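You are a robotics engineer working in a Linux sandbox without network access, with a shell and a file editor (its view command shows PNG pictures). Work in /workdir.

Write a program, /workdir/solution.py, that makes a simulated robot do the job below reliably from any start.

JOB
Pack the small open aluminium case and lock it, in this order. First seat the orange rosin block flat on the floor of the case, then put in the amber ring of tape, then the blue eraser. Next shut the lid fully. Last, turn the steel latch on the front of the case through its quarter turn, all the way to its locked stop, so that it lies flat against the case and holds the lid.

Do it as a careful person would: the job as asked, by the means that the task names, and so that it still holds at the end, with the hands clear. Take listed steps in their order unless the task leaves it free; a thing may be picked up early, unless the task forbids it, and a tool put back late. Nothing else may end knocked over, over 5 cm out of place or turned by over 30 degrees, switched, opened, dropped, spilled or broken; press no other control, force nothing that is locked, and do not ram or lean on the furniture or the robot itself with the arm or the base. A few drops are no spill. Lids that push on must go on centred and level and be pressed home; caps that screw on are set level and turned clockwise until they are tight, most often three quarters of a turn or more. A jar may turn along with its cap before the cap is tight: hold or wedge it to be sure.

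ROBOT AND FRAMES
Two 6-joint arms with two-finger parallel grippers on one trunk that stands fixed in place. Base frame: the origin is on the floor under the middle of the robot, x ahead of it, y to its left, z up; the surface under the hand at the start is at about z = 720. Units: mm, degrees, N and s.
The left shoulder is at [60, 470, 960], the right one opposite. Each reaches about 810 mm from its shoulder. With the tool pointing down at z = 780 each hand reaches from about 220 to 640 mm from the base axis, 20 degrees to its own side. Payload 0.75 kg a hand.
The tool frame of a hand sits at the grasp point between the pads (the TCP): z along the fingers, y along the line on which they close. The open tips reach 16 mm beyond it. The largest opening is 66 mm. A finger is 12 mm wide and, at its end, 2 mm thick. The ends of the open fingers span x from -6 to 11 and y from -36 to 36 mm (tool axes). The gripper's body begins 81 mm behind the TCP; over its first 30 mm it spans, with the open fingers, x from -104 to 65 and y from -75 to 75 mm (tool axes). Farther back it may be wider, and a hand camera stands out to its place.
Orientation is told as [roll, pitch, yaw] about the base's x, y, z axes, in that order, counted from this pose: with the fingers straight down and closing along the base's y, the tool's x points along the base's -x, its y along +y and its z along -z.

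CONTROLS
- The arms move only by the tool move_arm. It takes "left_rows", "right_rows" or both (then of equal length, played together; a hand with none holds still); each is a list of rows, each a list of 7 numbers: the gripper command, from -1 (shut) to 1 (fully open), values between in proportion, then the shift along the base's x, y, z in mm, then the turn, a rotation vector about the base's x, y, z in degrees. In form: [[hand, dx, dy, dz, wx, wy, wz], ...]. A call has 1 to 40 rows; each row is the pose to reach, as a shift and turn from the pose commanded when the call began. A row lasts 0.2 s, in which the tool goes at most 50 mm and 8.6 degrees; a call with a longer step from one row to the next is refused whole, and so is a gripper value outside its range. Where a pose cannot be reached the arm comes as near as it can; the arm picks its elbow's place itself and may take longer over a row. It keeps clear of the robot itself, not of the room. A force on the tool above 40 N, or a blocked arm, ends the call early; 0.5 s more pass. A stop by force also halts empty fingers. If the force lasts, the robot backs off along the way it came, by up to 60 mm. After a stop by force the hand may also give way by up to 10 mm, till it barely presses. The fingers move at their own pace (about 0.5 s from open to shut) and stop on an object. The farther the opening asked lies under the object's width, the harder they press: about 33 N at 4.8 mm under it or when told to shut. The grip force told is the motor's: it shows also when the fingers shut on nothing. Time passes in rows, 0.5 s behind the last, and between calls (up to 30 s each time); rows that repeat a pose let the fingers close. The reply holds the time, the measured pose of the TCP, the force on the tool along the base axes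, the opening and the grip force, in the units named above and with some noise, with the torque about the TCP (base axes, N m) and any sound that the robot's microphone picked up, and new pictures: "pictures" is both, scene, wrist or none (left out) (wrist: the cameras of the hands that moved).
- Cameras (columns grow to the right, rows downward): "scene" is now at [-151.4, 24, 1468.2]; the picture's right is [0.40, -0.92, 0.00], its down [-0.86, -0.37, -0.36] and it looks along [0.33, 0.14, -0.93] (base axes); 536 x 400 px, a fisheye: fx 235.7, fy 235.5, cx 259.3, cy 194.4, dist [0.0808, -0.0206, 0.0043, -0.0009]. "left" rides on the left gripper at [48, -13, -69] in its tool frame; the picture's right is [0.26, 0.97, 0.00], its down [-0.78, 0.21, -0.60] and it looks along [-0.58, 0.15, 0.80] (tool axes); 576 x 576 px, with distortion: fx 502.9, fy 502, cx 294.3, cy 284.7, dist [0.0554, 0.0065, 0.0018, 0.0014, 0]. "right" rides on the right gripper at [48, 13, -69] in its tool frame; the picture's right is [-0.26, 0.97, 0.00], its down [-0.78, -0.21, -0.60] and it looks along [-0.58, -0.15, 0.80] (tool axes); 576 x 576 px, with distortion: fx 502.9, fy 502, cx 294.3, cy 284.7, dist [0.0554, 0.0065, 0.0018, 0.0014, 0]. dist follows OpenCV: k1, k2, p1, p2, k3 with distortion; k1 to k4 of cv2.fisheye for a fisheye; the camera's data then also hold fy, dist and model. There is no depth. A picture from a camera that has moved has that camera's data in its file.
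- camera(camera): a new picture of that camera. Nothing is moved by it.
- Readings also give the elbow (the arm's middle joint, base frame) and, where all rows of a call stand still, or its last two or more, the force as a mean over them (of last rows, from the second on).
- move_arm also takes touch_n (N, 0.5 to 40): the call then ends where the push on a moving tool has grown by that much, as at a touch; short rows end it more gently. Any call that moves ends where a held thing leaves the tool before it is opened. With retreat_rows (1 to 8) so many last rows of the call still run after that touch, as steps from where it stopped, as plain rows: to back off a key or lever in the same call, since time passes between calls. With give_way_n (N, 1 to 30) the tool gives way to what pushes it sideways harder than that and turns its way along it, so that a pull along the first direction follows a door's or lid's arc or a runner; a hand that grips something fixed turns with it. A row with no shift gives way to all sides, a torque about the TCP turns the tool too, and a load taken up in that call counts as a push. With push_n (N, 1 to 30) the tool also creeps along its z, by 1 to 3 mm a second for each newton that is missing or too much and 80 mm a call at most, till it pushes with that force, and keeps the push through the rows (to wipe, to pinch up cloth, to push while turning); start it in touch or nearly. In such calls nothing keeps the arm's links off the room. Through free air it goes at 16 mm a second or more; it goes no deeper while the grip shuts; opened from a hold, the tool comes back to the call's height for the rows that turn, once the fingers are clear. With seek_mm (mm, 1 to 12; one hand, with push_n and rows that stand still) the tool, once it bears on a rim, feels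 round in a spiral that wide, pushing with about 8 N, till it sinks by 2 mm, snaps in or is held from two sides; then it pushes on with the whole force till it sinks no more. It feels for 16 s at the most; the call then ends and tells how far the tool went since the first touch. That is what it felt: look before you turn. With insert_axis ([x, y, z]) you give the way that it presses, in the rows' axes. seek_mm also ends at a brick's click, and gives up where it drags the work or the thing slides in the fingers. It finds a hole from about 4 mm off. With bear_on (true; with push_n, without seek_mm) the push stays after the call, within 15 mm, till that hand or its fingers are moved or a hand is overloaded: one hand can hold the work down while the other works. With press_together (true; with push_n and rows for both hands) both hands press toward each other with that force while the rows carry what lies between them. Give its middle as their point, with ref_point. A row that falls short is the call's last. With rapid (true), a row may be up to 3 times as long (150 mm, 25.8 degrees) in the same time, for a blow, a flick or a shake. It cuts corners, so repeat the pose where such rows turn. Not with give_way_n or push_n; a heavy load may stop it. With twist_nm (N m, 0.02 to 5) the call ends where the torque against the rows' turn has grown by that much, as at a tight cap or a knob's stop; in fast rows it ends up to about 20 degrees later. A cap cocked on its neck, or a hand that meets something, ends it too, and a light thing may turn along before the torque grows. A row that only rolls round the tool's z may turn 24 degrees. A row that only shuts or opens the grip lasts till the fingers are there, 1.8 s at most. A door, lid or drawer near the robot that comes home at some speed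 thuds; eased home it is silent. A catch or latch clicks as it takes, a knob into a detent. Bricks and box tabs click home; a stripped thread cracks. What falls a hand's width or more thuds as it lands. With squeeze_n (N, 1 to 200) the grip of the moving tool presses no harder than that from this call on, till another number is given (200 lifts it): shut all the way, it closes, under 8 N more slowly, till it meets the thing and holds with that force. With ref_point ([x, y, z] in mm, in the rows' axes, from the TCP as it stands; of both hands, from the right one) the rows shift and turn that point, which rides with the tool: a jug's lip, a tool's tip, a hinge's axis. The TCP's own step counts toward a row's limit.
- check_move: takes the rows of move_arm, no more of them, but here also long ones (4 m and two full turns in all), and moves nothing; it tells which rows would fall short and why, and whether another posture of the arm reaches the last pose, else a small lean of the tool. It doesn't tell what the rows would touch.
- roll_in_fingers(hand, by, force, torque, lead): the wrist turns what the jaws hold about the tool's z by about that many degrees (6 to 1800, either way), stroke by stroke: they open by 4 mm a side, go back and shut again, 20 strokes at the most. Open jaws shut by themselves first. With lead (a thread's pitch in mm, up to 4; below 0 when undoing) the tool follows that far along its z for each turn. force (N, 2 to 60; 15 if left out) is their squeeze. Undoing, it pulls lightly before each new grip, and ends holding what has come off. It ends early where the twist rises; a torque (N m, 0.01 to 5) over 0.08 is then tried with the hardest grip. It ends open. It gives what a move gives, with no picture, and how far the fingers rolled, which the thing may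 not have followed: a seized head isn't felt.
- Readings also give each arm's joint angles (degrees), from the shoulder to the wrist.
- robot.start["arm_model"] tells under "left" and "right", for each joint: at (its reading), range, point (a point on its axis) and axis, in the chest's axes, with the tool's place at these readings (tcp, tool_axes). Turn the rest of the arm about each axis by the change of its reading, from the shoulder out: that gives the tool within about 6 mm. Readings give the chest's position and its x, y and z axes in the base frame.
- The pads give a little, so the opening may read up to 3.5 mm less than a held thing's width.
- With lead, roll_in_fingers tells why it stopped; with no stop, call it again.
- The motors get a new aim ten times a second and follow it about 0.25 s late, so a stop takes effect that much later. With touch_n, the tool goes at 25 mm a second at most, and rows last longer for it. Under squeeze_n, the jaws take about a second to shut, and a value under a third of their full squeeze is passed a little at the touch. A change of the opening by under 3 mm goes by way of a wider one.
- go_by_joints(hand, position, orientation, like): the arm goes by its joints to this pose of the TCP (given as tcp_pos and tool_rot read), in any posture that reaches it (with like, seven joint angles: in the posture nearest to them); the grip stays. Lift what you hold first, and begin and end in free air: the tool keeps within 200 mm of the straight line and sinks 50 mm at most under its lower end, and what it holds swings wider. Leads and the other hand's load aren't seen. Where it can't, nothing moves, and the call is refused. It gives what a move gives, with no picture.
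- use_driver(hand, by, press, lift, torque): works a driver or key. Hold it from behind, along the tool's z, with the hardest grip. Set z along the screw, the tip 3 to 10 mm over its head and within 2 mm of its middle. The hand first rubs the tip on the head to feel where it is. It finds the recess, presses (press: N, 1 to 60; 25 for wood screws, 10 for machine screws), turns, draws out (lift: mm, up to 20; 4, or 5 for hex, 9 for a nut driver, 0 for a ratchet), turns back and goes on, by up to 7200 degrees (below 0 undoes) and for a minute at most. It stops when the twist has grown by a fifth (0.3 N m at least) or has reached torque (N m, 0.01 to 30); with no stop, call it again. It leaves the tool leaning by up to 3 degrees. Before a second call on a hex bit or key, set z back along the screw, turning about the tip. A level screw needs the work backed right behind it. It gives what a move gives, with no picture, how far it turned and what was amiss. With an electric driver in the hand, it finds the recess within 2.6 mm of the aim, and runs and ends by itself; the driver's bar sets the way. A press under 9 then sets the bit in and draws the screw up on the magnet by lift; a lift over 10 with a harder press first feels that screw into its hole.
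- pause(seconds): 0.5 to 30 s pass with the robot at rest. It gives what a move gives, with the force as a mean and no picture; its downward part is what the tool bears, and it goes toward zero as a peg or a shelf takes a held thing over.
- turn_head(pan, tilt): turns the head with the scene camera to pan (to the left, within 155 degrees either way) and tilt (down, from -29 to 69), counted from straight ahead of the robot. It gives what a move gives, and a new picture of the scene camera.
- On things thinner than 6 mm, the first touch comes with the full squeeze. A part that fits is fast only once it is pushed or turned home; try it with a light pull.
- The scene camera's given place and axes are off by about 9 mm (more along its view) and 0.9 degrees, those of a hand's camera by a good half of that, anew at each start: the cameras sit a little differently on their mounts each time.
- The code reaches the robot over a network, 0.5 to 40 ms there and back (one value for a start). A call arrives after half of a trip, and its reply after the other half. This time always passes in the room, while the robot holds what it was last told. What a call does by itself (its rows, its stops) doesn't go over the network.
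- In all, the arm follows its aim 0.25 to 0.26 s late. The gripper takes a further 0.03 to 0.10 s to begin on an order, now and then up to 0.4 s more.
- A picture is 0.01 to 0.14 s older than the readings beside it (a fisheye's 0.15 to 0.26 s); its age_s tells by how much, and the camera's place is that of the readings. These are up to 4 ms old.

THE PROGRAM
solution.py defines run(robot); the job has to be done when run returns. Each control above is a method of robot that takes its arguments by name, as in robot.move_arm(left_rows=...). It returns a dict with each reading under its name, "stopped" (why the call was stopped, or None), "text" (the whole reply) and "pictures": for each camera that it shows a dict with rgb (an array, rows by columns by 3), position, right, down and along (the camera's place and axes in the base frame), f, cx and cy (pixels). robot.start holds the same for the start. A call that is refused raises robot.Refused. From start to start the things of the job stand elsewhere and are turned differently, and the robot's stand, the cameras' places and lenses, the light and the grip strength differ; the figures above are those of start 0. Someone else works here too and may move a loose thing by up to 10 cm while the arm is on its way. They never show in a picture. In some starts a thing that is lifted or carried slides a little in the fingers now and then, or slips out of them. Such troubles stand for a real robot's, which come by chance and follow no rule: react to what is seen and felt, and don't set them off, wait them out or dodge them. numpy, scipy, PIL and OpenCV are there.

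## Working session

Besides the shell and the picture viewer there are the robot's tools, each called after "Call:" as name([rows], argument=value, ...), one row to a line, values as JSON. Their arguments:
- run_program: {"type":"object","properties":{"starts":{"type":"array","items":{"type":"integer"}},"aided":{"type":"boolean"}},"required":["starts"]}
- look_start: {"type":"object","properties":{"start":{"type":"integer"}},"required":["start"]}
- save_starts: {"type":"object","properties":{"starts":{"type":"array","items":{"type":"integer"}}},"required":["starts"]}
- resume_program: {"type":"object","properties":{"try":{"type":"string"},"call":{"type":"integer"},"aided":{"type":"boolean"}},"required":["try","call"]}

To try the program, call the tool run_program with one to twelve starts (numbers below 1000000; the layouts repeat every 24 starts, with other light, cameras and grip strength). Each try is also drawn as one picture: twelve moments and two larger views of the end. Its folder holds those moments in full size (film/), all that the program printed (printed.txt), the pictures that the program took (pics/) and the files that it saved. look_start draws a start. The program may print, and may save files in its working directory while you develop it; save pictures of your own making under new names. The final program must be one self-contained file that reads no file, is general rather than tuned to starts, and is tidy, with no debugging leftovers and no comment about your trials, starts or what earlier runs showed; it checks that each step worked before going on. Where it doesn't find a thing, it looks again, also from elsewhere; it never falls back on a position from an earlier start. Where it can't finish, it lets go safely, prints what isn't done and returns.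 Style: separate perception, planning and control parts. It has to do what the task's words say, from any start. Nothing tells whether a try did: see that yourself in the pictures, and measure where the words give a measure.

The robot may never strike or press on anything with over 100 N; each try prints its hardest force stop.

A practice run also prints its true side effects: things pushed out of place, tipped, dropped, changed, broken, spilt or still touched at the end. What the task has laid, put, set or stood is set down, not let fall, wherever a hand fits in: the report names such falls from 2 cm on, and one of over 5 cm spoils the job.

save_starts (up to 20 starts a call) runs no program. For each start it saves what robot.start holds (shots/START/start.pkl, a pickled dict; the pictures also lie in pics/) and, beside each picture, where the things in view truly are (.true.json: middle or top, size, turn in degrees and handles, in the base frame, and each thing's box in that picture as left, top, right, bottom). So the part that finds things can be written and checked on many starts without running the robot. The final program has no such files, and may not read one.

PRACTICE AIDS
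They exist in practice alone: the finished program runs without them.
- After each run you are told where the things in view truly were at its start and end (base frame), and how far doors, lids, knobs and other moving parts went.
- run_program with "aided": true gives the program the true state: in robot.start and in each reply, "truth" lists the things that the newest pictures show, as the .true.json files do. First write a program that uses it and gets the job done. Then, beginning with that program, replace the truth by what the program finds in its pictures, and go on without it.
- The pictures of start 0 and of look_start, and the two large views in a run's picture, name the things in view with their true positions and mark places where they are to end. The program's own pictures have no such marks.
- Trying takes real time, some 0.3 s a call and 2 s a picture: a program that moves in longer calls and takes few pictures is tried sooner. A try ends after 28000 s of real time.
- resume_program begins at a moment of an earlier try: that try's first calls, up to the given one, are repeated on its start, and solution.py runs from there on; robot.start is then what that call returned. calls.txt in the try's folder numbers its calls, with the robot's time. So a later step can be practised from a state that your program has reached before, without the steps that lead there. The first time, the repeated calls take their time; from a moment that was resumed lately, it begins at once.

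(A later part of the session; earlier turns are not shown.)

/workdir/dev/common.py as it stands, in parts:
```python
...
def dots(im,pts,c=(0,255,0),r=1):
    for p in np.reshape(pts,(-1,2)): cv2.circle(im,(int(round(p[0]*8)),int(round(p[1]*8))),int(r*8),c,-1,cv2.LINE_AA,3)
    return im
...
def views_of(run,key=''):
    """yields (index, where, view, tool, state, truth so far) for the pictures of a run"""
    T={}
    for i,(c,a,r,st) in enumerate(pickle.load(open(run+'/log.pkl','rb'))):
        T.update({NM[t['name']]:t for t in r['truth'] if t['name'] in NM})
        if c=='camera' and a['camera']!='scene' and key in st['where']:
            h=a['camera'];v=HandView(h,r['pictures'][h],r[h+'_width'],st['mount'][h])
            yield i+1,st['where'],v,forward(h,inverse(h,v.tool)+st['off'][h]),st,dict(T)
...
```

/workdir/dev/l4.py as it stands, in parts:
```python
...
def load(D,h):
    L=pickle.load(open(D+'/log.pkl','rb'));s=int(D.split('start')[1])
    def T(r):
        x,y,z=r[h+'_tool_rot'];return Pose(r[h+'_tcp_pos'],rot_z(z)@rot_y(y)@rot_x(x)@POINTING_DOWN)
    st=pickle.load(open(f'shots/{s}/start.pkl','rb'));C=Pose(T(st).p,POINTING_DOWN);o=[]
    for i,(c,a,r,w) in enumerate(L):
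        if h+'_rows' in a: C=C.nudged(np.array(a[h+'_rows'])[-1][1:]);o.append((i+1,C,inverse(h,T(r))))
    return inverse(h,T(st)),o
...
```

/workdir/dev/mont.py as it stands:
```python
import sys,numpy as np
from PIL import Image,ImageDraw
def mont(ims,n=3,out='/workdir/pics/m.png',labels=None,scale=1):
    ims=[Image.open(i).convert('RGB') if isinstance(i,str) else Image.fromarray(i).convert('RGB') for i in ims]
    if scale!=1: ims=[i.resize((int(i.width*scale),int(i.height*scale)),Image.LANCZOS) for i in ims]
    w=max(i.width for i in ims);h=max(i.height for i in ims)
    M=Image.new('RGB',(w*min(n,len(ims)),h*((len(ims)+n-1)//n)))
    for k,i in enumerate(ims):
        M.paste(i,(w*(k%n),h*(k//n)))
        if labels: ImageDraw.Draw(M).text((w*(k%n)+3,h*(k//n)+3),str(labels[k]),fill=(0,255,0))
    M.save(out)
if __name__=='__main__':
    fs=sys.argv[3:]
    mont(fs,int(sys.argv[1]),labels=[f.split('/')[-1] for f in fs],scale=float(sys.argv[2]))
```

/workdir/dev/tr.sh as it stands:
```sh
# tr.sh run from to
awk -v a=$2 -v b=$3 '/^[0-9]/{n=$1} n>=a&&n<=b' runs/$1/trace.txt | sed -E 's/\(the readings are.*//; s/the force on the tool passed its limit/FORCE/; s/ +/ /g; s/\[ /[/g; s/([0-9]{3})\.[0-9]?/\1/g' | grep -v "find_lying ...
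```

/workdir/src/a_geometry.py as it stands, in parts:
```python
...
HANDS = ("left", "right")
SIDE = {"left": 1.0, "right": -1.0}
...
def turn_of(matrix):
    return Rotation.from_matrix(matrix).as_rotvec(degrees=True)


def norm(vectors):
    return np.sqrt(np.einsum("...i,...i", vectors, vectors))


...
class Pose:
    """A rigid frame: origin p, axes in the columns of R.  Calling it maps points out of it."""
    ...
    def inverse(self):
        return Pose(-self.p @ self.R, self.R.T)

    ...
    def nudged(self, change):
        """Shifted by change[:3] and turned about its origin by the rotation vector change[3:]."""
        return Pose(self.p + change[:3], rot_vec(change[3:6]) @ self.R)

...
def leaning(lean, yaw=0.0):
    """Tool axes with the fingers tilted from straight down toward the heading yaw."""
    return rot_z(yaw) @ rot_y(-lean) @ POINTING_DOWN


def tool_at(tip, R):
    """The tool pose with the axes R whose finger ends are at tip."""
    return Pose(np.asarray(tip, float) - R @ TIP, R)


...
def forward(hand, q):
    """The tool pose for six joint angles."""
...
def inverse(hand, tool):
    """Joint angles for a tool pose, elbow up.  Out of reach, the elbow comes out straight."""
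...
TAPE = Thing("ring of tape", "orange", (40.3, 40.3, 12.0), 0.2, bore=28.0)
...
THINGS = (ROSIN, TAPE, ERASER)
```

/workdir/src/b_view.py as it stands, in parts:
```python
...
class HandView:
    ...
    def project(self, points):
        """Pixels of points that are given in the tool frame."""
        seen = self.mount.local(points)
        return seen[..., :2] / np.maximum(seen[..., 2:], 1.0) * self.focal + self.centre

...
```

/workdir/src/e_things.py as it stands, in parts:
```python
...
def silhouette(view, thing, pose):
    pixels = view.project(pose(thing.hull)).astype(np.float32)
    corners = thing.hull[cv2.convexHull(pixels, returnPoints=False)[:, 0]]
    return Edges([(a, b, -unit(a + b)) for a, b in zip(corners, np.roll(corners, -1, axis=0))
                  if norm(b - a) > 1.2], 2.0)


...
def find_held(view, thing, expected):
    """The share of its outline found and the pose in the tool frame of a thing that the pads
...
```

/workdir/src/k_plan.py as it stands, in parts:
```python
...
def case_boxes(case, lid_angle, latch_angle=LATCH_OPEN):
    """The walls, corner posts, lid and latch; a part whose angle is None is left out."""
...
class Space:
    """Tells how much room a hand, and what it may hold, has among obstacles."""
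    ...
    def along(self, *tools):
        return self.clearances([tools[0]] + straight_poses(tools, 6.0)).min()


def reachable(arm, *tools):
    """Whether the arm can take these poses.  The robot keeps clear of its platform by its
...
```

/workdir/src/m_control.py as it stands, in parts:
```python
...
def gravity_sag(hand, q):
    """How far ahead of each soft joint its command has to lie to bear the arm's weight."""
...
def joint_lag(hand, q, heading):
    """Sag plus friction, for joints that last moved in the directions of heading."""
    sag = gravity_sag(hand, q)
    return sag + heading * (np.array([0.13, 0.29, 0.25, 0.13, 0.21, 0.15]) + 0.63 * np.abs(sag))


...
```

```bash
cd /workdir && cat > dev/f3.py <<'EOF'
from common import *
for run in sys.argv[1:]:
    L=pickle.load(open(f'runs/{run}/log.pkl','rb'))
    for i,(c,a,r,st) in enumerate(L):
        if r['stopped']:
            h='left' if 'left_rows' in a else 'right';k=int(r['stopped'].split()[3])
            c0=forward(h,st['ctl'][h][0]);rows=a[h+'_rows']
            Q=[st['ctl'][h][0]]+[inverse(h,c0.nudged(np.array(x[1:]))) for x in rows]
            print(i+1,h[0],k,'q',np.delete(r[h+'_joint angles'],2).round(),'dq',(Q[max(k-1,1)]-Q[max(k-2,0)]).round(1),(Q[k]-Q[k-1]).round(1),'F',np.round(r[h+'_ft_force']),st['where'][-20:])
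for run in sorted(glob.glob('runs/01[47]*')):
    L=pickle.load(open(f'{run}/log.pkl','rb'))
    print(run[5:],[np.percentile([norm(np.array(r[h+'_ft_force'])) for c,a,r,st in L if h+'_rows' in a],[50,100]).round() for h in HANDS],end='; ')
EOF
python3 dev/f3.py 017_start13 017_start22; n=$(grep -m1 "case=357" runs/017_start13/trace.txt | cut -d' ' -f1); bash dev/tr.sh 017_start13 $((n-16)) $((n)) | grep -v SETB; cat dev/f2.py
```

```text
26 l 7 q [ 58.  51.  31.  16. 106.  61.] dq [-0.6 -1.5  0.   0.   1.6 -0. ] [ 0.   2.5  0.8 -0.5 -0.4  0. ] F [-6. 11.  1.] survey/travel/park
27 l 7 q [ 58.  48.  35.  16. 105.  60.] dq [-0.3 -2.2  0.   0.2  2.3  0.5] [ 0.   2.4  0.8 -0.5 -0.4 -0.4] F [-18.  29.  -6.] survey/travel
76 l 10 q [ 58.  48.  35.  17. 104.  61.] dq [-0.3 -2.1  0.   0.2  2.2  0.4] [ 0.   2.1  0.5  0.  -0.3 -0.5] F [ 4. -6.  6.] locate/survey/travel
136 l 6 q [52. 53. 35. -3. 94. 19.] dq [ 0.  -1.3  0.  -0.6  1.4  3.3] [ 0.   2.3  0.5 -0.  -0.3 -0. ] F [-21.  28.  -5.] close_in/travel
151 l 14 q [ 54.  68.  28. -14.  74.  55.] dq [ 0.  -2.  -0.8 -0.   0.9 -0.8] [-0.  -0.8 -0.   0.2  0.8 -0.2] F [-21.  30.   1.] case/bring_over_seat
152 l 7 q [ 54.  67.  33. -14.  71.  54.] dq [ 0.  -2.3 -0.   0.1  2.2 -1. ] [ 0.   2.   0.8  0.  -1.   0.8] F [-22.  28.   3.] empty_hands/travel
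184 l 15 q [ 56.  54.  28.  16. 108.  60.] dq [-0.5 -1.5  0.   0.1  1.6  0.1] [ 0.   2.1  0.4 -0.9 -0.5 -1.1] F [-9. 15. -1.] e/survey/travel/park
198 l 7 q [51. 50. 34.  2. 98. 54.] dq [ 0.8 -1.4 -0.  -2.7  0.8  2. ] [ 0.   2.   0.4 -0.  -0.5  0. ] F [-3.  2.  4.] close_in/travel
199 l 34 q [ 62.  32.  86. -40.  47.  85.] dq [ 0.  -1.8 -0.4  0.   0.  -1.1] [ 0.8 -1.6 -0.  -0.1 -0.  -1.9] F [-8. 17.  0.] close_in/travel
172 l 2 q [  29.   28.  138.   62.   35. -154.] dq [-0.  -0.3  0.2  0.2 -0.1 -0.5] [0. 0. 0. 0. 0. 0.] F [-3.  1.  1.] take/set_opening
014_start1 [array([15., 35.]), array([14., 35.])]; 014_start3 [array([15., 28.]), array([11., 31.])]; 014_start4 [array([18., 31.]), array([11., 28.])]; 014_start8 [array([12., 30.]), array([15., 35.])]; 017_start10 [array([15., 31.]), array([15., 30.])]; 017_start13 [array([13., 36.]), array([16., 35.])]; 017_start2 [array([14., 35.]), array([15., 27.])]; 017_start22 [array([13., 29.]), array([14., 31.])]; 017_start23 [array([13., 25.]), array([14., 31.])]; 017_start5 [array([15., 34.]), array([15., 34.])]; 017_start6 [array([15., 31.]), array([14., 28.])]; 147 470s l take to [385 173 755] miss [2.1 -0.9 -0.3] w 15.2
148 PIC l eraser=391,171,757 y-130 t0;
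 find_held 0.98 [-0.7 0.4 0.4] [0.1 -0.5 0.5]
150 482s l set_in_case/bring_over_seat/travel to [472 2.9 789] miss [7.7 -7.7 2.8] w 15.2
151 TEXT ['stopped in row 14 (left hand): FORCE at 40 N 
151 485s l set_in_case/bring_over_seat to [472 2.9 783] miss [6.5 -9. -1.4] w 15.2
152 TEXT ['stopped in row 7 (left hand): FORCE at 40 N 
152 487s l empty_hands/travel to [330 150 752] miss [141 -147 12.2] w 15.2
156 514s l empty_hands/travel to [330 150 752] miss [-5.3 7.2 -10. ] w 15.2
157 517s l empty_hands/lower to [330 150 731] miss [-0.7 1.8 7. ] w 15.1
159 521s l empty_hands/let_go to [327 153 785 ] miss [-0.7 4. -6.6] w 21.8
162 536s l empty_hands/view_case/travel to [375 -11.4 833 ] miss [2.8 -1.2 -4.5] w 65.9
163 PIC l rosin=350,8,731 y66 t0; tape=376,40,743 y18 t90; eraser=357,58,731 y161 t9; handle=177; case=357,32,745 y-112 t0;
 fit_case 0.32
 fit_case 0.49
 fit_case 0.32
from common import *
R=[]
for s in range(28):
    l=pickle.load(open(f'shots/{s}/start.pkl','rb'))
    for h in HANDS:
        m,g=measure_mount(HandView(h,l['pictures'][h],l[h+'_width'],0)); R.append([*m,g,*(nominal_mount(h).R.T@m)])
R=np.array(R); print(np.sort(R[:,3])); G=R[R[:,3]>.7]; print(len(G),G.mean(0),G.std(0),abs(G).max(0))
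V=[]
for D in sorted(glob.glob('runs/006*')):
    log=pickle.load(open(D+'/log.pkl','rb'));M={};T={}
    for t,l in log:
        for th in l.get('truth',[]): T[th['name']]=th
    for t,l in log:
        if t in('park','f33'):
            for h in HANDS:
                m,g=measure_mount(HandView(h,l['pictures'][h],l[h+'_width'],0));M.setdefault(h,m)
                if t=='f33': print(h,m,m-M[h],round(g,2))
        elif t not in('start','head'):
            for h,p in l.get('pictures',{}).items(): V.append((D,t,h,p,M[h],T))
pickle.dump(V,open('dev/views.pkl','wb'))
```

```bash
cd /workdir && cat > dev/f4.py <<'EOF'
from common import *
def jac(h,q):
    a=forward(h,q);J=[]
    for j in range(6):
        b=forward(h,q+np.eye(6)[j]*.01);J.append(np.append((b.p-a.p)/1000,np.radians(turn_of(b.R@a.R.T)))/np.radians(.01))
    return np.array(J).T
def data(run):
    L=pickle.load(open(f'{run}/log.pkl','rb'));D={h:[] for h in HANDS}
    for i,(c,a,r,st) in enumerate(L[:-1]):
        if r['stopped']: break
        if c!='move_arm' or not(st['where'].endswith('travel') or st['where'].endswith('park')): continue
        h='left' if 'left_rows' in a else 'right';rows=a[h+'_rows']
        if len(rows)<3 or rows[-1]!=rows[-3]: continue
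        q=np.delete(r[h+'_joint angles'],2);W=np.append(r[h+'_ft_force'],r[h+'_torque'])
        cmd=L[i+1][3]['ctl'][h][0];hd=st['ctl'][h][1]
        D[h].append((q,jac(h,q).T@W,hd,cmd-q,gravity_sag(h,q),W))
    return {h:[np.array(x) for x in zip(*d)] for h,d in D.items()}
if __name__=='__main__':
  for run in sorted(glob.glob('runs/01[47]*')):
    for h,(q,tau,hd,lag,sag,W) in data(run).items():
        o=[]
        for j in (0,1,2,4):
            m=q[:,2]>60
            A=np.c_[lag[:,j],np.ones(len(q)),sag[:,j]][m];x=np.linalg.lstsq(A,tau[m,j],rcond=None)[0]
            B=np.c_[hd[:,j]*(np.array([.13,.29,.25,.13,.21,.15])[j]+.63*abs(sag[:,j])),np.ones(len(q))][m];y=np.linalg.lstsq(B,tau[m,j],rcond=None)[0]
            o.append('K%.2f s%5.2f e%.2f f%.2f %5.2f e%.2f'%(x[0],x[2],(A@x-tau[m,j]).std(),*y,(B@y-tau[m,j]).std()))
        if run[-2:] in('13','22','t1','t4','t5'): print(run[9:],h[0],m.sum(),' | '.join(o))
EOF
python3 dev/f4.py
```

```text
start1 l 11 K1.03 s 0.00 e0.57 f1.61  0.46 e0.60 | K-0.08 s-0.27 e0.93 f-0.13  0.13 e0.93 | K-6.30 s-15.96 e2.13 f-9.03 -0.78 e1.47 | K0.07 s-28.38 e2.16 f10.61  0.68 e1.91
start1 r 7 K0.71 s 0.00 e0.20 f1.21  0.09 e0.19 | K0.18 s-0.60 e0.44 f0.27  0.15 e0.41 | K-5.55 s-33.27 e3.10 f-9.97 -0.26 e0.46 | K1.32 s13.31 e2.27 f10.21  0.53 e1.66
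start4 l 11 K1.59 s 0.00 e0.36 f2.55  0.28 e0.39 | K0.33 s-0.81 e1.09 f0.29  0.30 e1.11 | K-6.99 s-28.21 e1.89 f-10.47 -0.26 e1.21 | K4.35 s15.21 e2.07 f6.87 -0.91 e1.91
start4 r 24 K-0.12 s 0.00 e0.84 f-2.14 -0.03 e0.79 | K-0.70 s-0.20 e1.87 f-0.73  0.34 e1.87 | K-5.53 s-19.25 e2.82 f-9.96 -0.08 e1.35 | K0.36 s 2.85 e2.83 f0.46 -0.23 e2.83
start13 l 4 K1.35 s 0.00 e0.17 f1.01  0.22 e0.17 | K0.57 s-0.84 e0.16 f0.61  0.52 e0.22 | K-9.43 s-4.73 e0.14 f-12.60 -0.06 e0.32 | K-6.78 s-89.99 e2.44 f-5.16 -2.51 e2.71
start13 r 3 K-1.24 s 0.00 e0.13 f0.03 -0.20 e0.25 | K-5.95 s 4.68 e0.00 f-4.89 -4.55 e0.08 | K1.22 s-28.28 e0.00 f45.13 -23.55 e0.03 | K-1.83 s-4.94 e0.00 f-0.93 -3.06 e0.07
start22 l 29 K-0.60 s 0.00 e0.67 f-1.29 -0.20 e0.66 | K0.15 s-0.42 e1.24 f0.11  0.28 e1.25 | K-8.28 s-12.52 e2.72 f-10.41  0.08 e0.82 | K3.09 s47.56 e2.36 f6.84 -0.29 e2.05
start22 r 22 K1.02 s 0.00 e0.32 f1.26  0.13 e0.32 | K0.33 s-1.14 e0.38 f0.44  0.48 e0.41 | K-9.31 s-36.87 e1.46 f-10.45  0.04 e0.43 | K4.75 s47.84 e2.44 f5.87 -0.13 e2.31
start5 l 12 K1.31 s 0.00 e0.22 f2.26  0.23 e0.20 | K1.67 s 5.60 e0.76 f0.04 -0.13 e1.17 | K-4.36 s-86.00 e0.75 f-10.98  0.18 e0.50 | K6.51 s230.64 e0.95 f10.81  0.26 e0.44
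start5 r 19 K-0.69 s 0.00 e0.68 f-1.17 -0.14 e0.68 | K-0.20 s-0.39 e1.48 f-0.19 -0.08 e1.48 | K-6.43 s-37.69 e1.76 f-10.40  0.54 e1.18 | K3.43 s50.12 e2.27 f6.93  0.20 e2.20
```

```bash
cd /workdir && cat > dev/f5.py <<'EOF'
from f4 import *
D=[(run,h,*d) for run in sorted(glob.glob('runs/01[47]*')) for h,d in data(run).items()]
D=[(run,h,q,hd,lag,sag,W,np.array([jac(h,x) for x in q])) for run,h,q,tau,hd,lag,sag,W in D]
pickle.dump(D,open('/tmp/D.pkl','wb'))
def damp(J,l): return np.linalg.solve(J@J.T+l*l*np.eye(len(J)),J)
H={'pos6':lambda J:damp(J[:3],0),'full':lambda J:damp(J,0)[:3]}
for l in(.02,.035,.05,.08): H['d%g'%l]=lambda J,l=l:damp(J,l)[:3]
for l in(.02,.035,.05): H['w%g'%l]=lambda J,l=l:damp(J*np.array([1,1,1,.3,.3,.3])[:,None],l)[:3]
for n,f in H.items():
    A=[];b=[]
    for run,h,q,hd,lag,sag,W,J in D:
        for i in range(len(q)):
            M=f(J[i]);A.append(np.c_[M*hd[i],(M*hd[i]*abs(sag[i]))[:,1:3],(M*sag[i])[:,1:3]]);b.append(-W[i,:3])
    A=np.concatenate(A);b=np.concatenate(b);x=np.linalg.lstsq(A,b,rcond=None)[0]
    print(n,x,(A@x-b).std().round(2),b.std().round(1))
EOF
python3 dev/f5.py
```

```text
pos6 [  0.18  -3.37  16.1   -0.16   0.67   0.     4.62 -37.28   1.13   6.6 ] 6.31 9.7
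full [ 0.19  0.23  2.97  0.62  0.26  0.07  2.1  -4.56  0.72  1.83] 4.2 9.7
d0.02 [ 0.17 -0.07  3.17  0.61  0.26  0.12  2.39 -5.14  0.75  2.02] 4.19 9.7
d0.035 [ 0.15 -0.53  3.59  0.62  0.27  0.14  2.84 -6.35  0.81  2.33] 4.26 9.7
d0.05 [ 0.16 -1.02  4.13  0.62  0.28  0.14  3.34 -7.89  0.89  2.72] 4.38 9.7
d0.08 [  0.21  -1.86   5.31   0.57   0.3    0.09   4.26 -10.89   1.05   3.62] 4.72 9.7
w0.02 [ 0.16 -0.19  3.28  0.62  0.26  0.13  2.5  -5.46  0.77  2.09] 4.2 9.7
w0.035 [ 0.14 -0.78  3.89  0.62  0.29  0.16  3.07 -7.22  0.86  2.5 ] 4.31 9.7
w0.05 [ 0.16 -1.35  4.64  0.56  0.32  0.16  3.65 -9.32  0.96  2.99] 4.5 9.7
```

```bash
cd /workdir && cat > dev/f6.py <<'EOF'
from f4 import *
D=pickle.load(open('/tmp/D.pkl','rb'))
for run,h,q,hd,lag,sag,W,J in D:
    if (run[-2:],h) in(('t5','right'),('13','left')):
        print(run,h)
        for i in range(len(q)):
            t=J[i][:3].T@W[i,:3];wr=forward(h,q[i]).R[:,2]*.2
            t2=J[i].T@W[i];t3=J[i].T@np.append(W[i,:3],np.cross(-wr,W[i,:3]))
            print(q[i,1:5].round().astype(int),hd[i].round(1),'lag',lag[i,[1,2,4]].round(1),'F',W[i,:3].round().astype(int),'T',W[i,3:].round(1),'tau',-t2[[1,2,4]].round(1),'w',-t3[1:3].round(1))
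EOF
python3 dev/f6.py | sed -E 's/ +/ /g; s/\[ /[/g; s/\. / /g' | awk 'NR<=18||NR>28'
```

```text
runs/017_start13 left
[6 120 8 73] [-1 -1 1 1 -1 -1.] lag [-2.3 0.2 0.1] F [14 -8 -3] T [0.2 0.4 -0.1] tau [-0.2 4.7 2.8] w [-3 2.]
[12 115 11 70] [1 1 -1 1 -1 1.] lag [-0.4 -0.8 0.2] F [-11 8 2] T [0.2 0.3 -0.2] tau [-1.1 -5.1 -3.1] w [1.9 -2.1]
[34 57 -11 86] [1 1 0.6 -1 -1 1 ] lag [-0.8 -0.3 -0.5] F [-7 20 -3] T [0.4 0.3 0 ] tau [-1.7 -5.6 -4.7] w [3 -1.]
[48 47 -10 81] [-1 1 0.6 1 -1 -1 ] lag [-1.1 0.2 -1 ] F [-12 24 -2] T [0.4 0.1 0.1] tau [-2.9 -6.8 -5.8] w [2.8 -1.1]
[35 77 -4 54] [-1 -1 1 1 -1 -1.] lag [-3.3 0.4 -0.4] F [15 -20 -3] T [0.4 0.2 0 ] tau [0.1 6.1 4.2] w [-4.1 1.9]
[56 48 -25 70] [1 1 0.6 -1 -1 1 ] lag [-0.9 0.3 -0.4] F [-4 7 4] T [0.2 0.2 0.1] tau [1.3 -0.9 -1.9] w [3 0.7]
[6 119 7 71] [-1 -1 1 1 1 -1.] lag [-2.6 0.3 0.5] F [15 -7 -4] T [-0.1 -0.4 -0 ] tau [0.4 5.5 3.7] w [-3.3 1.8]
[53 28 17 106] [1 1 0.6 -1 -1 1 ] lag [-0.5 -0 0 ] F [3 -5 7] T [0.3 0.2 -0.1] tau [3.6 2.4 0.6] w [3.1 1.9]
runs/017_start5 right
[6 120 8 73] [-1 1 1 1 -1 -1.] lag [-0.6 0.3 -0.2] F [4 3 5] T [-0.2 0.4 0.1] tau [1.2 2.1 0.1] w [1.1 2 ]
[35 70 -9 70] [1 1 -1 -1 -1 1.] lag [-0.7 -0.5 -0.5] F [-10 -17 0] T [-0.4 0.3 -0.1] tau [-1.5 -5.9 -4.5] w [2.9 -1.4]
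[30 88 -4 52] [-1 -1 1 1 -1 -1.] lag [-2.9 0.2 -0.2] F [6 8 -7] T [0.2 -0.3 0 ] tau [-1.9 1.6 2.1] w [-4 -0.4]
[47 66 -28 63] [1 1 -1 -1 1 1.] lag [-0.7 -0.4 0 ] F [-8 -17 2] T [0.1 0.1 0 ] tau [-1.5 -5 -3.6] w [1.8 -1.7]
[7 119 6 74] [-1 -1 1 1 1 -1.] lag [-2.2 0.2 0.5] F [14 7 -6] T [0.1 -0.4 0 ] tau [-0 4.9 3.6] w [-3.6 1.3]
[26 79 14 89] [1 1 -1 1 1 1.] lag [-0.4 -1.1 0.6] F [-12 -15 -4] T [0.2 -0.3 -0 ] tau [-1.6 -5.6 -3.2] w [1.5 -2.5]
[7 119 6 74] [-1 -1 1 -1 -1 -1.] lag [-2.1 -0 0.1] F [13 6 -3] T [-0.1 0.4 -0.1] tau [-0.1 4.5 2.5] w [-2.6 1.9]
[9 105 11 84] [1 1 -1 1 1 1.] lag [-0.5 -0.7 0.3] F [-11 -10 -3] T [0.1 -0.4 0 ] tau [-0.9 -4.8 -2.3] w [1.4 -2.6]
[38 57 10 102] [1 1 -1 1 1 1.] lag [-0.7 -0.5 0.2] F [-21 -16 -5] T [0.2 -0.4 -0 ] tau [-2.2 -6.4 -4.3] w [2 -2.1]
[28 75 16 88] [1 -1 1 1 -1 1.] lag [-3 0.4 -0.3] F [11 20 1] T [-0.4 0.1 0.2] tau [0.5 5.7 4 ] w [-3.4 1.8]
[41 85 30 46] [-1 1 1 1 -1 -1.] lag [-0.5 0.3 0.1] F [2 4 6] T [-0.3 0.3 0.2] tau [3.2 2.6 0.4] w [2.6 2.1]
[48 67 -19 54] [-1 1 1 -1 -1 1.] lag [-0.9 0.9 -1.1] F [3 4 5] T [-0.3 0.3 -0.1] tau [3.3 2.7 0.7] w [2.6 2 ]
[56 31 2 103] [-1 1 0.6 1 1 -1 ] lag [-1.2 0.9 -0.4] F [-7 -7 2] T [0.1 -0.3 -0 ] tau [0.6 -1 -1.7] w [2.2 0.7]
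[7 119 6 74] [-1 -1 1 1 -1 -1.] lag [-2.3 0.5 -0.5] F [14 6 -2] T [-0.2 0.4 0.1] tau [0 4.8 2.7] w [-2.7 2.1]
```

```bash
cd /workdir && n=$(grep -B1 -m1 "did not come" runs/017_start22/trace.txt | head -1| cut -d' ' -f1); bash dev/tr.sh 017_start22 $((n-17)) $((n+16)) | grep -v "park\|fit_case\|measure_lid\|eraser 0"; echo ...; bash dev/tr.sh 017_start22 166 172; grep -o "dropped.*\|fell.*" runs/017_start22/printed.txt; ls runs/017_start22/pics/*.png | wc -l
```

```text
114 331s l close_in/travel to [298 78. 781] miss [0.2 -0.4 0.9] w 65.9
115 PIC l
 find_lying ring of tape 0.92 [313 69. 727] -3
117 335s l close_in to [308 71.4 745] miss [1.6 -0.6 1.4] w 58.0
118 PIC l
 find_lying ring of tape 0.95 [313 68.6 727] 11
119 338s l take to [313 68.6 726] miss [-0.3 0.7 -0.4] w 58.0
122 342s l take to [313 68.6 758] miss [-0.5 0.2 -1.3] w 39.2
123 PIC l tape=318,72,757 y155 t0;
 find_held 0.69 [0.4 0.5 5.1] [-0. 9.7 0. ]
124 346s l set_in_case/bring_over_seat/travel to [416 51.6 797 ] miss [0. 1. -0.5] w 39.2
125 347s l set_in_case/bring_over_seat to [416 51.6 791 ] miss [-0.9 -0.2 -0.2] w 39.2
126 PIC l tape=420,55,790 y180 t10;
 find_held 0.56 [0.4 0.1 -2.3] [-0.2 -0.5 0.1]
 case_in_place True
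127 349s l set_in_case/lower to [416 51.6 776] miss [-0.5 -0.3 0.3] w 39.2
128 351s l set_in_case/lower to [416 51.6 763] miss [0. 0.1 0.4] w 39.2
129 354s l set_in_case/lower to [416 51.6 749] miss [0.7 -1.6 0.8] w 39.2
130 355s l set_in_case/lower to [416 51.6 745] miss [0.4 -2.1 2.8] w 39.2
131 357s l set_in_case/lower to [416 51.6 741] miss [1.2 -2.1 5.2] w 39.0
SETBACK the ring of tape did not come to rest on its seat
132 362s l empty_hands/travel to [328 150 760 ] miss [-0.7 -0.4 0.2] w 38.8
133 364s l empty_hands/lower to [328 150 752 ] miss [0.9 0.1 -0.2] w 38.8
134 366s l empty_hands/lower to [328 150 739 ] miss [-0.3 -0.3 0.1] w 38.8
135 367s l empty_hands/lower to [328 150 725 ] miss [-0.1 -1.1 1.5] w 38.8
136 369s l empty_hands/lower to [328 150 721 ] miss [1.5 -3.1 5.4] w 38.8
138 373s l empty_hands/let_go to [329 146 785 ] miss [-0.3 0.8 -0.8] w 45.9
140 376s l empty_hands/view_case/travel to [320 26. 832] miss [0.1 -0.1 -0.5] w 66.0
141 PIC l rosin=419,55,731 y-83 t0; tape=336,151,726 y159 t0;
142 380s l locate/survey/travel to [273 95.7 933] miss [0.1 0.8 1.6] w 66.0
143 PIC l
 find_lying ring of tape 0.66 [332 149 726 ] -41
 plan_pick ('left', 'lean 9', 58.3) True
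144 384s l close_in/travel to [314 152 781] miss [-1.1 0.1 -0.8] w 66.0
145 PIC l
 find_lying ring of tape 0.83 [331 147 726] -1
147 387s l close_in to [325 148 744] miss [0.1 -1. 1.1] w 58.0
...
166 423s l close_in/travel to [254 284 767] miss [2. -0.4 -1.6] w 65.7
167 PIC l
 find_lying eraser 0.93 [225 247 722] 62
169 427s l close_in to [236 262 736] miss [0.5 -0.3 -1.1] w 33.6
170 PIC l
 find_lying eraser 0.96 [225 246 723] 62
171 429s l take to [228 251 722] miss [0.1 0.2 0.9] w 34.2
172 TEXT ['stopped in row 2 (left hand): FORCE at 40 N 
SETBACK the left arm stopped (stopped in row 2 (left hand): FORCE at 40 N 
 plan_pick ('left', 'lean 32', 33.6) True
64
```

```bash
cd /workdir && bash dev/tr.sh 017_start22 149 165 | grep -v "park\|fit_case\|measure_lid\|eraser 0"; bash dev/tr.sh 017_start22 173 186| grep -v "park\|fit_case\|measure_lid"; grep -n "did not\|drop\|fall" runs/017_start22/*.txt | grep -v trace | cut -c1-200; cat > dev/s8.py <<'EOF'
from common import *
L=pickle.load(open('runs/017_start22/log.pkl','rb'))
for c,a,r,st in L[165:173]: print(c,np.delete(r['left_joint angles'],2),r['left_ft_force'],r['left_torque'],r['left_width'])
ims=[]
for i,w,v,tool,st,T in views_of('runs/017_start22','check_load'):
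    n,p,R=st['load'][v.hand];th=[t for t in THINGS if t.name==n][0]
    if th is TAPE:
        s,q=find_held(v,th,Pose(p,R));im=v.rgb.astype(np.uint8);dots(im,v.project(q(silhouette(v,th,q).points)));ims.append(im[80:440,120:480])
ims.append(cv2.resize(L[169][2]['pictures']['left']['rgb'],(360,360)))
mont(ims,6,scale=.85)
EOF
python3 dev/s8.py
```

```text
149 390s l take to [331 147 726] miss [0.7 -0.3 0.1] w 58.0
152 395s l take to [331 147 758] miss [-1.4 2.1 -1.5] w 38.7
153 PIC l tape=333,153,756 y160 t1;
 find_held 0.41 [-0.1 1. 9.9] [0.1 -12.8 0. ]
154 399s l set_in_case/bring_over_seat/travel to [416 50.6 792] miss [1.8 -0. 0.7] w 38.7
155 401s l set_in_case/bring_over_seat to [416 50.6 786] miss [0.5 0.8 -0.7] w 38.7
156 PIC l tape=420,54,786 y170 t0;
 find_held 0.61 [0.2 0.7 4.6] [0.1 -17.2 0. ]
 case_in_place True
157 403s l set_in_case/lower to [416 50.6 772] miss [0.2 0.4 0.1] w 38.7
158 405s l set_in_case/lower to [416 50.6 759] miss [0.3 0.1 0.7] w 38.7
159 407s l set_in_case/lower to [416 50.6 745] miss [1.3 -1.5 1.6] w 38.7
160 409s l set_in_case/lower to [416 50.6 741] miss [1.2 -2.5 3.5] w 38.7
162 413s l set_in_case/let_go to [416 48.2 785 ] miss [-0.1 -1.1 0.7] w 46.5
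164 416s l locate/view_case/travel to [349 49.3 887] miss [-0.2 -0.1 0.2] w 65.7
165 PIC l rosin=420,54,731 y-83 t0; tape=421,51,745 y169 t0;
 find_in_case 0.84 [415 48.7 750]
 plan_pick ('left', 'lean 32', 33.6) True
174 433s l close_in/travel to [251 275 766] miss [-1.8 2.7 -2.4] w 65.8
175 PIC l eraser=232,248,724 y53 t0;
 find_lying eraser 0.93 [225 247 722] 53
 plan_pick ('left', 'lean 32', 33.6) True
176 435s l close_in/travel to [251 275 766] miss [1. -0.2 0.7] w 65.8
177 PIC l
 find_lying eraser 0.93 [225 247 722] 53
179 438s l close_in to [234 256 736] miss [1.2 -0.9 1.4] w 34.0
180 PIC l
 find_lying eraser 0.96 [224 247 723] 53
181 441s l take to [224 247 722] miss [1.1 -1.8 0.6] w 34.0
184 445s l take to [224 247 754] miss [0.2 -1.6 0.2] w 14.9
185 PIC l eraser=234,248,757 y46 t1;
 find_held 0.63 [0.9 -0.1 -3.1] [-0.1 3.8 -0.1]
186 453s l set_in_case/bring_over_seat/travel to [418 48.7 788] miss [2. 3.5 -0.9] w 14.9
runs/017_start22/printed.txt:1:the ring of tape did not come to rest on its seat; trying again
move_arm [  20.4   18.7  137.3   46.5   41.8 -143.7] [9.1, -4.0, -9.8] [-0.12, 0.3, 0.01] 65.7
camera [  20.4   18.7  137.3   46.5   41.8 -143.7] [9.1, -4.0, -9.8] [-0.12, 0.3, 0.01] 65.7
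move_arm [  20.3   18.6  137.5   46.7   41.3 -144. ] [10.6, -4.0, -7.1] [-0.11, 0.35, -0.21] 33.6
move_arm [  25.9   24.8  138.5   57.5   36.2 -151.7] [3.9, 0.3, 5.4] [-0.16, 0.34, -0.17] 33.6
camera [  25.9   24.8  138.5   57.5   36.2 -151.7] [3.9, 0.3, 5.4] [-0.16, 0.34, -0.17] 33.6
move_arm [  28.7   27.5  138.3   62.3   34.7 -154.7] [-3.0, 7.8, 13.4] [0.09, 0.33, -0.22] 34.2
move_arm [  28.6   27.6  138.4   62.    34.9 -154.4] [-3.4, 0.9, 0.6] [-0.05, -0.03, 0.12] 28.1
move_arm [  28.6   27.6  138.3   61.9   34.9 -154.3] [-2.9, 1.7, 1.1] [-0.05, 0.0, 0.07] 65.8
```

View /workdir/pics/m.png

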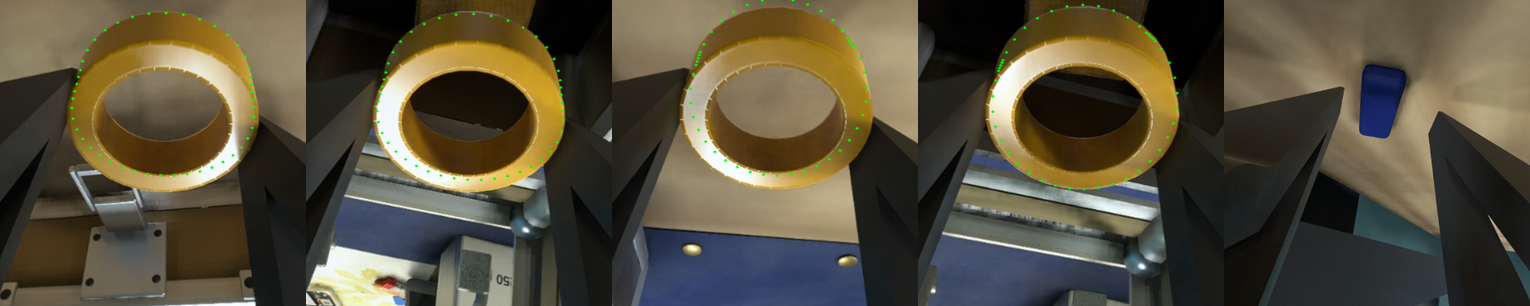

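```bash
cd /workdir && grep -n "thud" runs/017_start22/trace.txt; grep -o "^[0-9]* PIC\|tape=[^;]*" runs/017_start22/trace.txt | grep -B1 tape | grep -v "^--" | xargs; bash dev/tr.sh 017_start22 187 200 | grep -v "park\|fit_case\|measure_lid"
```

```text
265:202 TEXT ['heard: thud']
306:226 TEXT ['heard: thud']
3 PIC tape=319,72,726 y155 t0 123 PIC tape=318,72,757 y155 t0 126 PIC tape=420,55,790 y180 t10 141 PIC tape=336,151,726 y159 t0 153 PIC tape=333,153,756 y160 t1 156 PIC tape=420,54,786 y170 t0 165 PIC tape=421,51,745 y169 t0 197 PIC tape=350,60,883 y140 t47 201 PIC tape=275,-37,952 y168 t24 204 PIC tape=226,31,740 y28 t90
187 455s l set_in_case/bring_over_seat to [418 48.7 782] miss [1.7 1.2 0.2] w 14.9
188 PIC l eraser=424,54,784 y-179 t2;
 find_held 0.91 [1. -0.4 -2.5] [-0. -0.2 -0.2]
 case_in_place True
189 457s l set_in_case/lower to [418 48.7 766] miss [1. 0.1 1.4] w 14.9
190 459s l set_in_case/lower to [418 48.7 752] miss [0. 0.4 1.3] w 14.9
191 460s l set_in_case/lower to [418 48.7 748] miss [0.6 0. 5.1] w 14.9
193 463s l set_in_case/let_go to [418 48.5 785 ] miss [-1.1 1.5 -2.4] w 21.2
196 476s l locate/view_case/travel to [350 50.5 887] miss [1.8 3.2 -3.4] w 22.6
197 PIC l tape=350,60,883 y140 t47; eraser=408,54,747 y-36 t90;
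200 502s l locate/view_case/search_case/travel to [274 -37.8 955] miss [3.1 -2.1 2.7] w 22.8
```

```bash
cd /workdir && cat > dev/k1.py <<'EOF'
from common import *
def gap(a,b): return np.append(a.p-b.p,turn_of(a.R@b.R.T))
def jac(h,q):
    a=forward(h,q);return np.array([gap(forward(h,q+d*.1),a)/.1 for d in np.eye(6)]).T
S=[]
for run in sorted(sum((glob.glob(f'runs/{a}*') for a in sys.argv[1:]),[])):
    if run[5:] in('017_start13','017_start22'): continue
    M=pickle.load(open(run+'/mov.pkl','rb'))
    for h in HANDS:
        s=[]
        for hand,w,cmd,hd,q,off,goal,a,k,load in M:
            if hand==h and (not k.get('touching') or abs(forward(h,q).p[2]-forward(h,goal).p[2])<2.5 and 'lower' in w and 0):
                s.append((cmd,hd,q,off,jac(h,q-off),w))
        S.append((h,s))
X=np.array([[*(c-(q-o)-joint_lag(h,q,hd)),*hd,*gravity_sag(h,q),q[2],k] for k,(h,s) in enumerate(S) for c,hd,q,o,J,w in s]);X=X[X[:,18]>60];print(len(X))
for j in range(6):
    one=np.eye(len(S))[X[:,19].astype(int)]
    A=np.c_[X[:,6+j],X[:,6+j]*abs(X[:,12+j]),X[:,12+j],one];x=np.linalg.lstsq(A,X[:,j],rcond=None)[0]
    B=np.c_[one*X[:,6+j,None],one];y=np.linalg.lstsq(B,X[:,j]-A[:,:3]@x[:3],rcond=None)[0]
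    print(j,x[:3],'bias',x[3:].mean().round(2),x[3:].std().round(2),'res',(A@x-X[:,j]).std().round(2),'band sd',y[:len(S)].std().round(2),(B@y+A[:,:3]@x[:3]-X[:,j]).std().round(2))
def sim(sq,qd,q0,pb,qb):
    E=[];B=[]
    for h,s in S:
        x=np.zeros(12);P=np.diag(np.r_[[3.]*3,[.6]*3,[pb]*6]**2);last=None
        for c,hd,q,o,J,w in s:
            p=forward(h,q).p;d=0 if last is None else norm(p-last);last=p
            P=P+np.diag(np.r_[[q0+qd*d]*3,[(q0+qd*d)/6]*3,[qb*d]*6]**2)
            r=gap(forward(h,c),forward(h,q-o+joint_lag(h,q,hd)+hd*x[6:]).nudged(x))
            H=np.c_[np.eye(6),J*hd];K=P@H.T@np.linalg.inv(H@P@H.T+J@J.T*sq**2+np.eye(6)*.01)
            x=x+K@r;P=P-K@H@P;E.append([*r[:3],d,q[2]])
        B.append(x)
    E=np.array(E);a=E[:,3]<60;b=E[:,4]>60
    return [np.sqrt((E[m,:3]**2).mean(0)) for m in(a&b,~a&b,~b)],np.mean(B,0)
for a in((.15,.004,.2,.1,0),(.15,.002,.1,.1,0),(.15,.008,.4,.1,0),(.1,.004,.2,.1,0),(.15,.004,.2,.1,.0002),(.1,.004,.2,.1,.0004),(.15,.004,.2,.001,0)): print(a,*sim(*a)[0])
print(sim(.15,.004,.2,.1,0)[1])
EOF
python3 dev/k1.py 014 017
```

```text
546
0 [ 0.03 -0.    0.  ] bias -0.05 0.07 res 0.14 band sd 0.04 0.14
1 [ 0.13 -0.11  0.  ] bias -0.41 0.05 res 0.21 band sd 0.06 0.2
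2 [-0.35  1.28 -1.6 ] bias -0.32 0.14 res 0.31 band sd 0.08 0.3
3 [ 0.03 -2.45  9.44] bias 0.0 0.13 res 0.28 band sd 0.05 0.27
4 [ 0.01 -0.8  -4.56] bias 0.01 0.15 res 0.35 band sd 0.06 0.35
5 [0.09 0.   0.  ] bias -0.0 0.13 res 0.31 band sd 0.08 0.31
(0.15, 0.004, 0.2, 0.1, 0) [0.96 0.93 1.85] [1.16 1.29 1.31] [1.15 1.56 2.96]
(0.15, 0.002, 0.1, 0.1, 0) [0.96 0.93 1.82] [1.12 1.22 1.22] [1.16 1.53 2.97]
(0.15, 0.008, 0.4, 0.1, 0) [0.98 0.94 1.87] [1.2  1.38 1.55] [1.14 1.61 2.97]
(0.1, 0.004, 0.2, 0.1, 0) [0.96 0.93 1.87] [1.19 1.34 1.42] [1.15 1.58 2.91]
(0.15, 0.004, 0.2, 0.1, 0.0002) [0.97 0.97 1.85] [1.21 1.31 1.37] [1.15 1.53 2.96]
(0.1, 0.004, 0.2, 0.1, 0.0004) [1.01 1.03 1.9 ] [1.29 1.39 1.6 ] [1.18 1.52 2.99]
(0.15, 0.004, 0.2, 0.001, 0) [0.98 0.97 1.89] [1.11 1.29 1.52] [1.14 1.61 3.33]
[-0.35  0.19  2.82 -0.01 -0.22 -0.01  0.01 -0.08 -0.04  0.01  0.01 -0.  ]
```

```bash
cd /workdir && cat > dev/k2.py <<'EOF'
from common import *
def gap(a,b): return np.append(a.p-b.p,turn_of(a.R@b.R.T))
for run in('017_start13','017_start22'):
    L=pickle.load(open(f'runs/{run}/log.pkl','rb'));C=None;h='left';n=0
    for i,(c,a,r,st) in enumerate(L):
        if 'left_rows' not in a: continue
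        q=np.delete(r[h+'_joint angles'],2);T=Pose(r[h+'_tcp_pos'],forward(h,q).R);q=inverse(h,T)
        if r['stopped']: C=T;n=0;continue
        if C is None: continue
        C=C.nudged(np.array(a['left_rows'][-1][1:]))
        if q[2]>70 and n<1 and a['left_rows'][-1]==a['left_rows'][-2]: n+=1;print(i+1,q[2].round(),gap(C,forward(h,q+joint_lag(h,q,st['ctl'][h][1]))))
print(L[171][2]['text'][:400].split('\n')[0])
import types
for c in((420,50),(420,0),(470,0),(520,0),(350,60),(330,-20),(420,140),(600,0)):
    case=Pose([*c,720]);o=[]
    for h in HANDS:
        arm=types.SimpleNamespace(hand=h,offset=np.zeros(6));sp=Space(case_boxes(case,0,None),0)
        for lean in(48,44,40,35,30):
            ok=[]
            for yaw in(-45,-30,-15,0,15,30,45,60):
                R=leaning(lean,-SIDE[h]*yaw);T=[tool_at(case((x,0,z)),R) for x,z in((-100,70),(-96,10),(-83,9),(-70,32),(-62,41),(-54,46))]
                if reachable(arm,*T) and sp.along(*T[:-1])>2: ok.append(yaw)
            if ok:o.append('%s%d:%s'%(h[0],lean,','.join(map(str,ok))))
    print(c,*o, inverse('left',tool_at(case((-96,0,10)),leaning(40,0))).round())
EOF
python3 dev/k2.py
```

```text
29 120.0 [-0.24  2.57 -5.91  1.12  0.76  0.14]
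79 121.0 [ 0.46  1.15 -1.2   0.72  0.29  0.14]
138 98.0 [ 0.51  2.42 -5.71 -0.85  0.66  0.74]
156 117.0 [ -5.95   5.72 -11.32   1.59   0.91  -0.37]
187 110.0 [ 0.95  0.96 -4.23  0.68  0.32  0.25]
200 109.0 [ -6.8    9.94 -19.79   2.48   1.01  -1.06]
173 138.0 [-4.16  1.81 -3.85  0.41  0.93 -0.02]
time_s: 430.1
(420, 50) l44:-45 l40:-45,-30,0,30 l35:-45,-30,-15,0,15,30 l30:-45,-30,-15,0,15,30 r40:0,30 r35:-15,0,15,30 r30:-15,0,15,30,45 [ 73.  44.  97. -62.  44. 122.]
(420, 0) l40:-30,0,30 l35:-30,-15,0,15,30 l30:-45,-30,-15,0,15,30 r40:-30,0,30 r35:-30,-15,0,15,30 r30:-45,-30,-15,0,15,30 [ 75.  51.  83. -55.  49. 113.]
(470, 0) l48:-15,0,15,30 l44:-15,0,15,30 l40:-15,0,15,30 l35:-30,-15,0,15,30 l30:-30,-15,0,15,30 r48:-15,0,15,30 r44:-15,0,15,30 r40:-15,0,15,30 r35:-30,-15,0,15,30 r30:-30,-15,0,15,30 [ 69.  53.  78. -54.  48. 107.]
(520, 0) l48:-15,0,15,30 l44:-15,0,15,30 l40:-15,0,15,30 l35:-15,0,15,30 l30:-15,0,15,30,45 r48:-15,0,15,30 r44:-15,0,15,30 r40:-15,0,15,30 r35:-15,0,15,30 r30:-15,0,15,30,45 [ 64.  56.  71. -53.  47. 100.]
(350, 60) [ 82.  42. 104. -60.  47. 130.]
(330, -20) [ 86.  51.  82. -50.  56. 118.]
(420, 140) l44:-45 l40:-45,-30,0,30 l35:-45,-30,-15,0,15 l30:-45,-30,-15,0,15 r44:45 r40:30,45 r35:30,45 r30:45 [ 69.  36. 119. -79.  38. 139.]
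(600, 0) l48:0,15 l44:0,15 l40:0,15,30 l35:15,30,45 l30:15,30,45 r48:0,15 r44:0,15 r40:0,15,30 r35:15,30,45 r30:15,30,45 [ 57.  64.  54. -46.  48.  85.]
```

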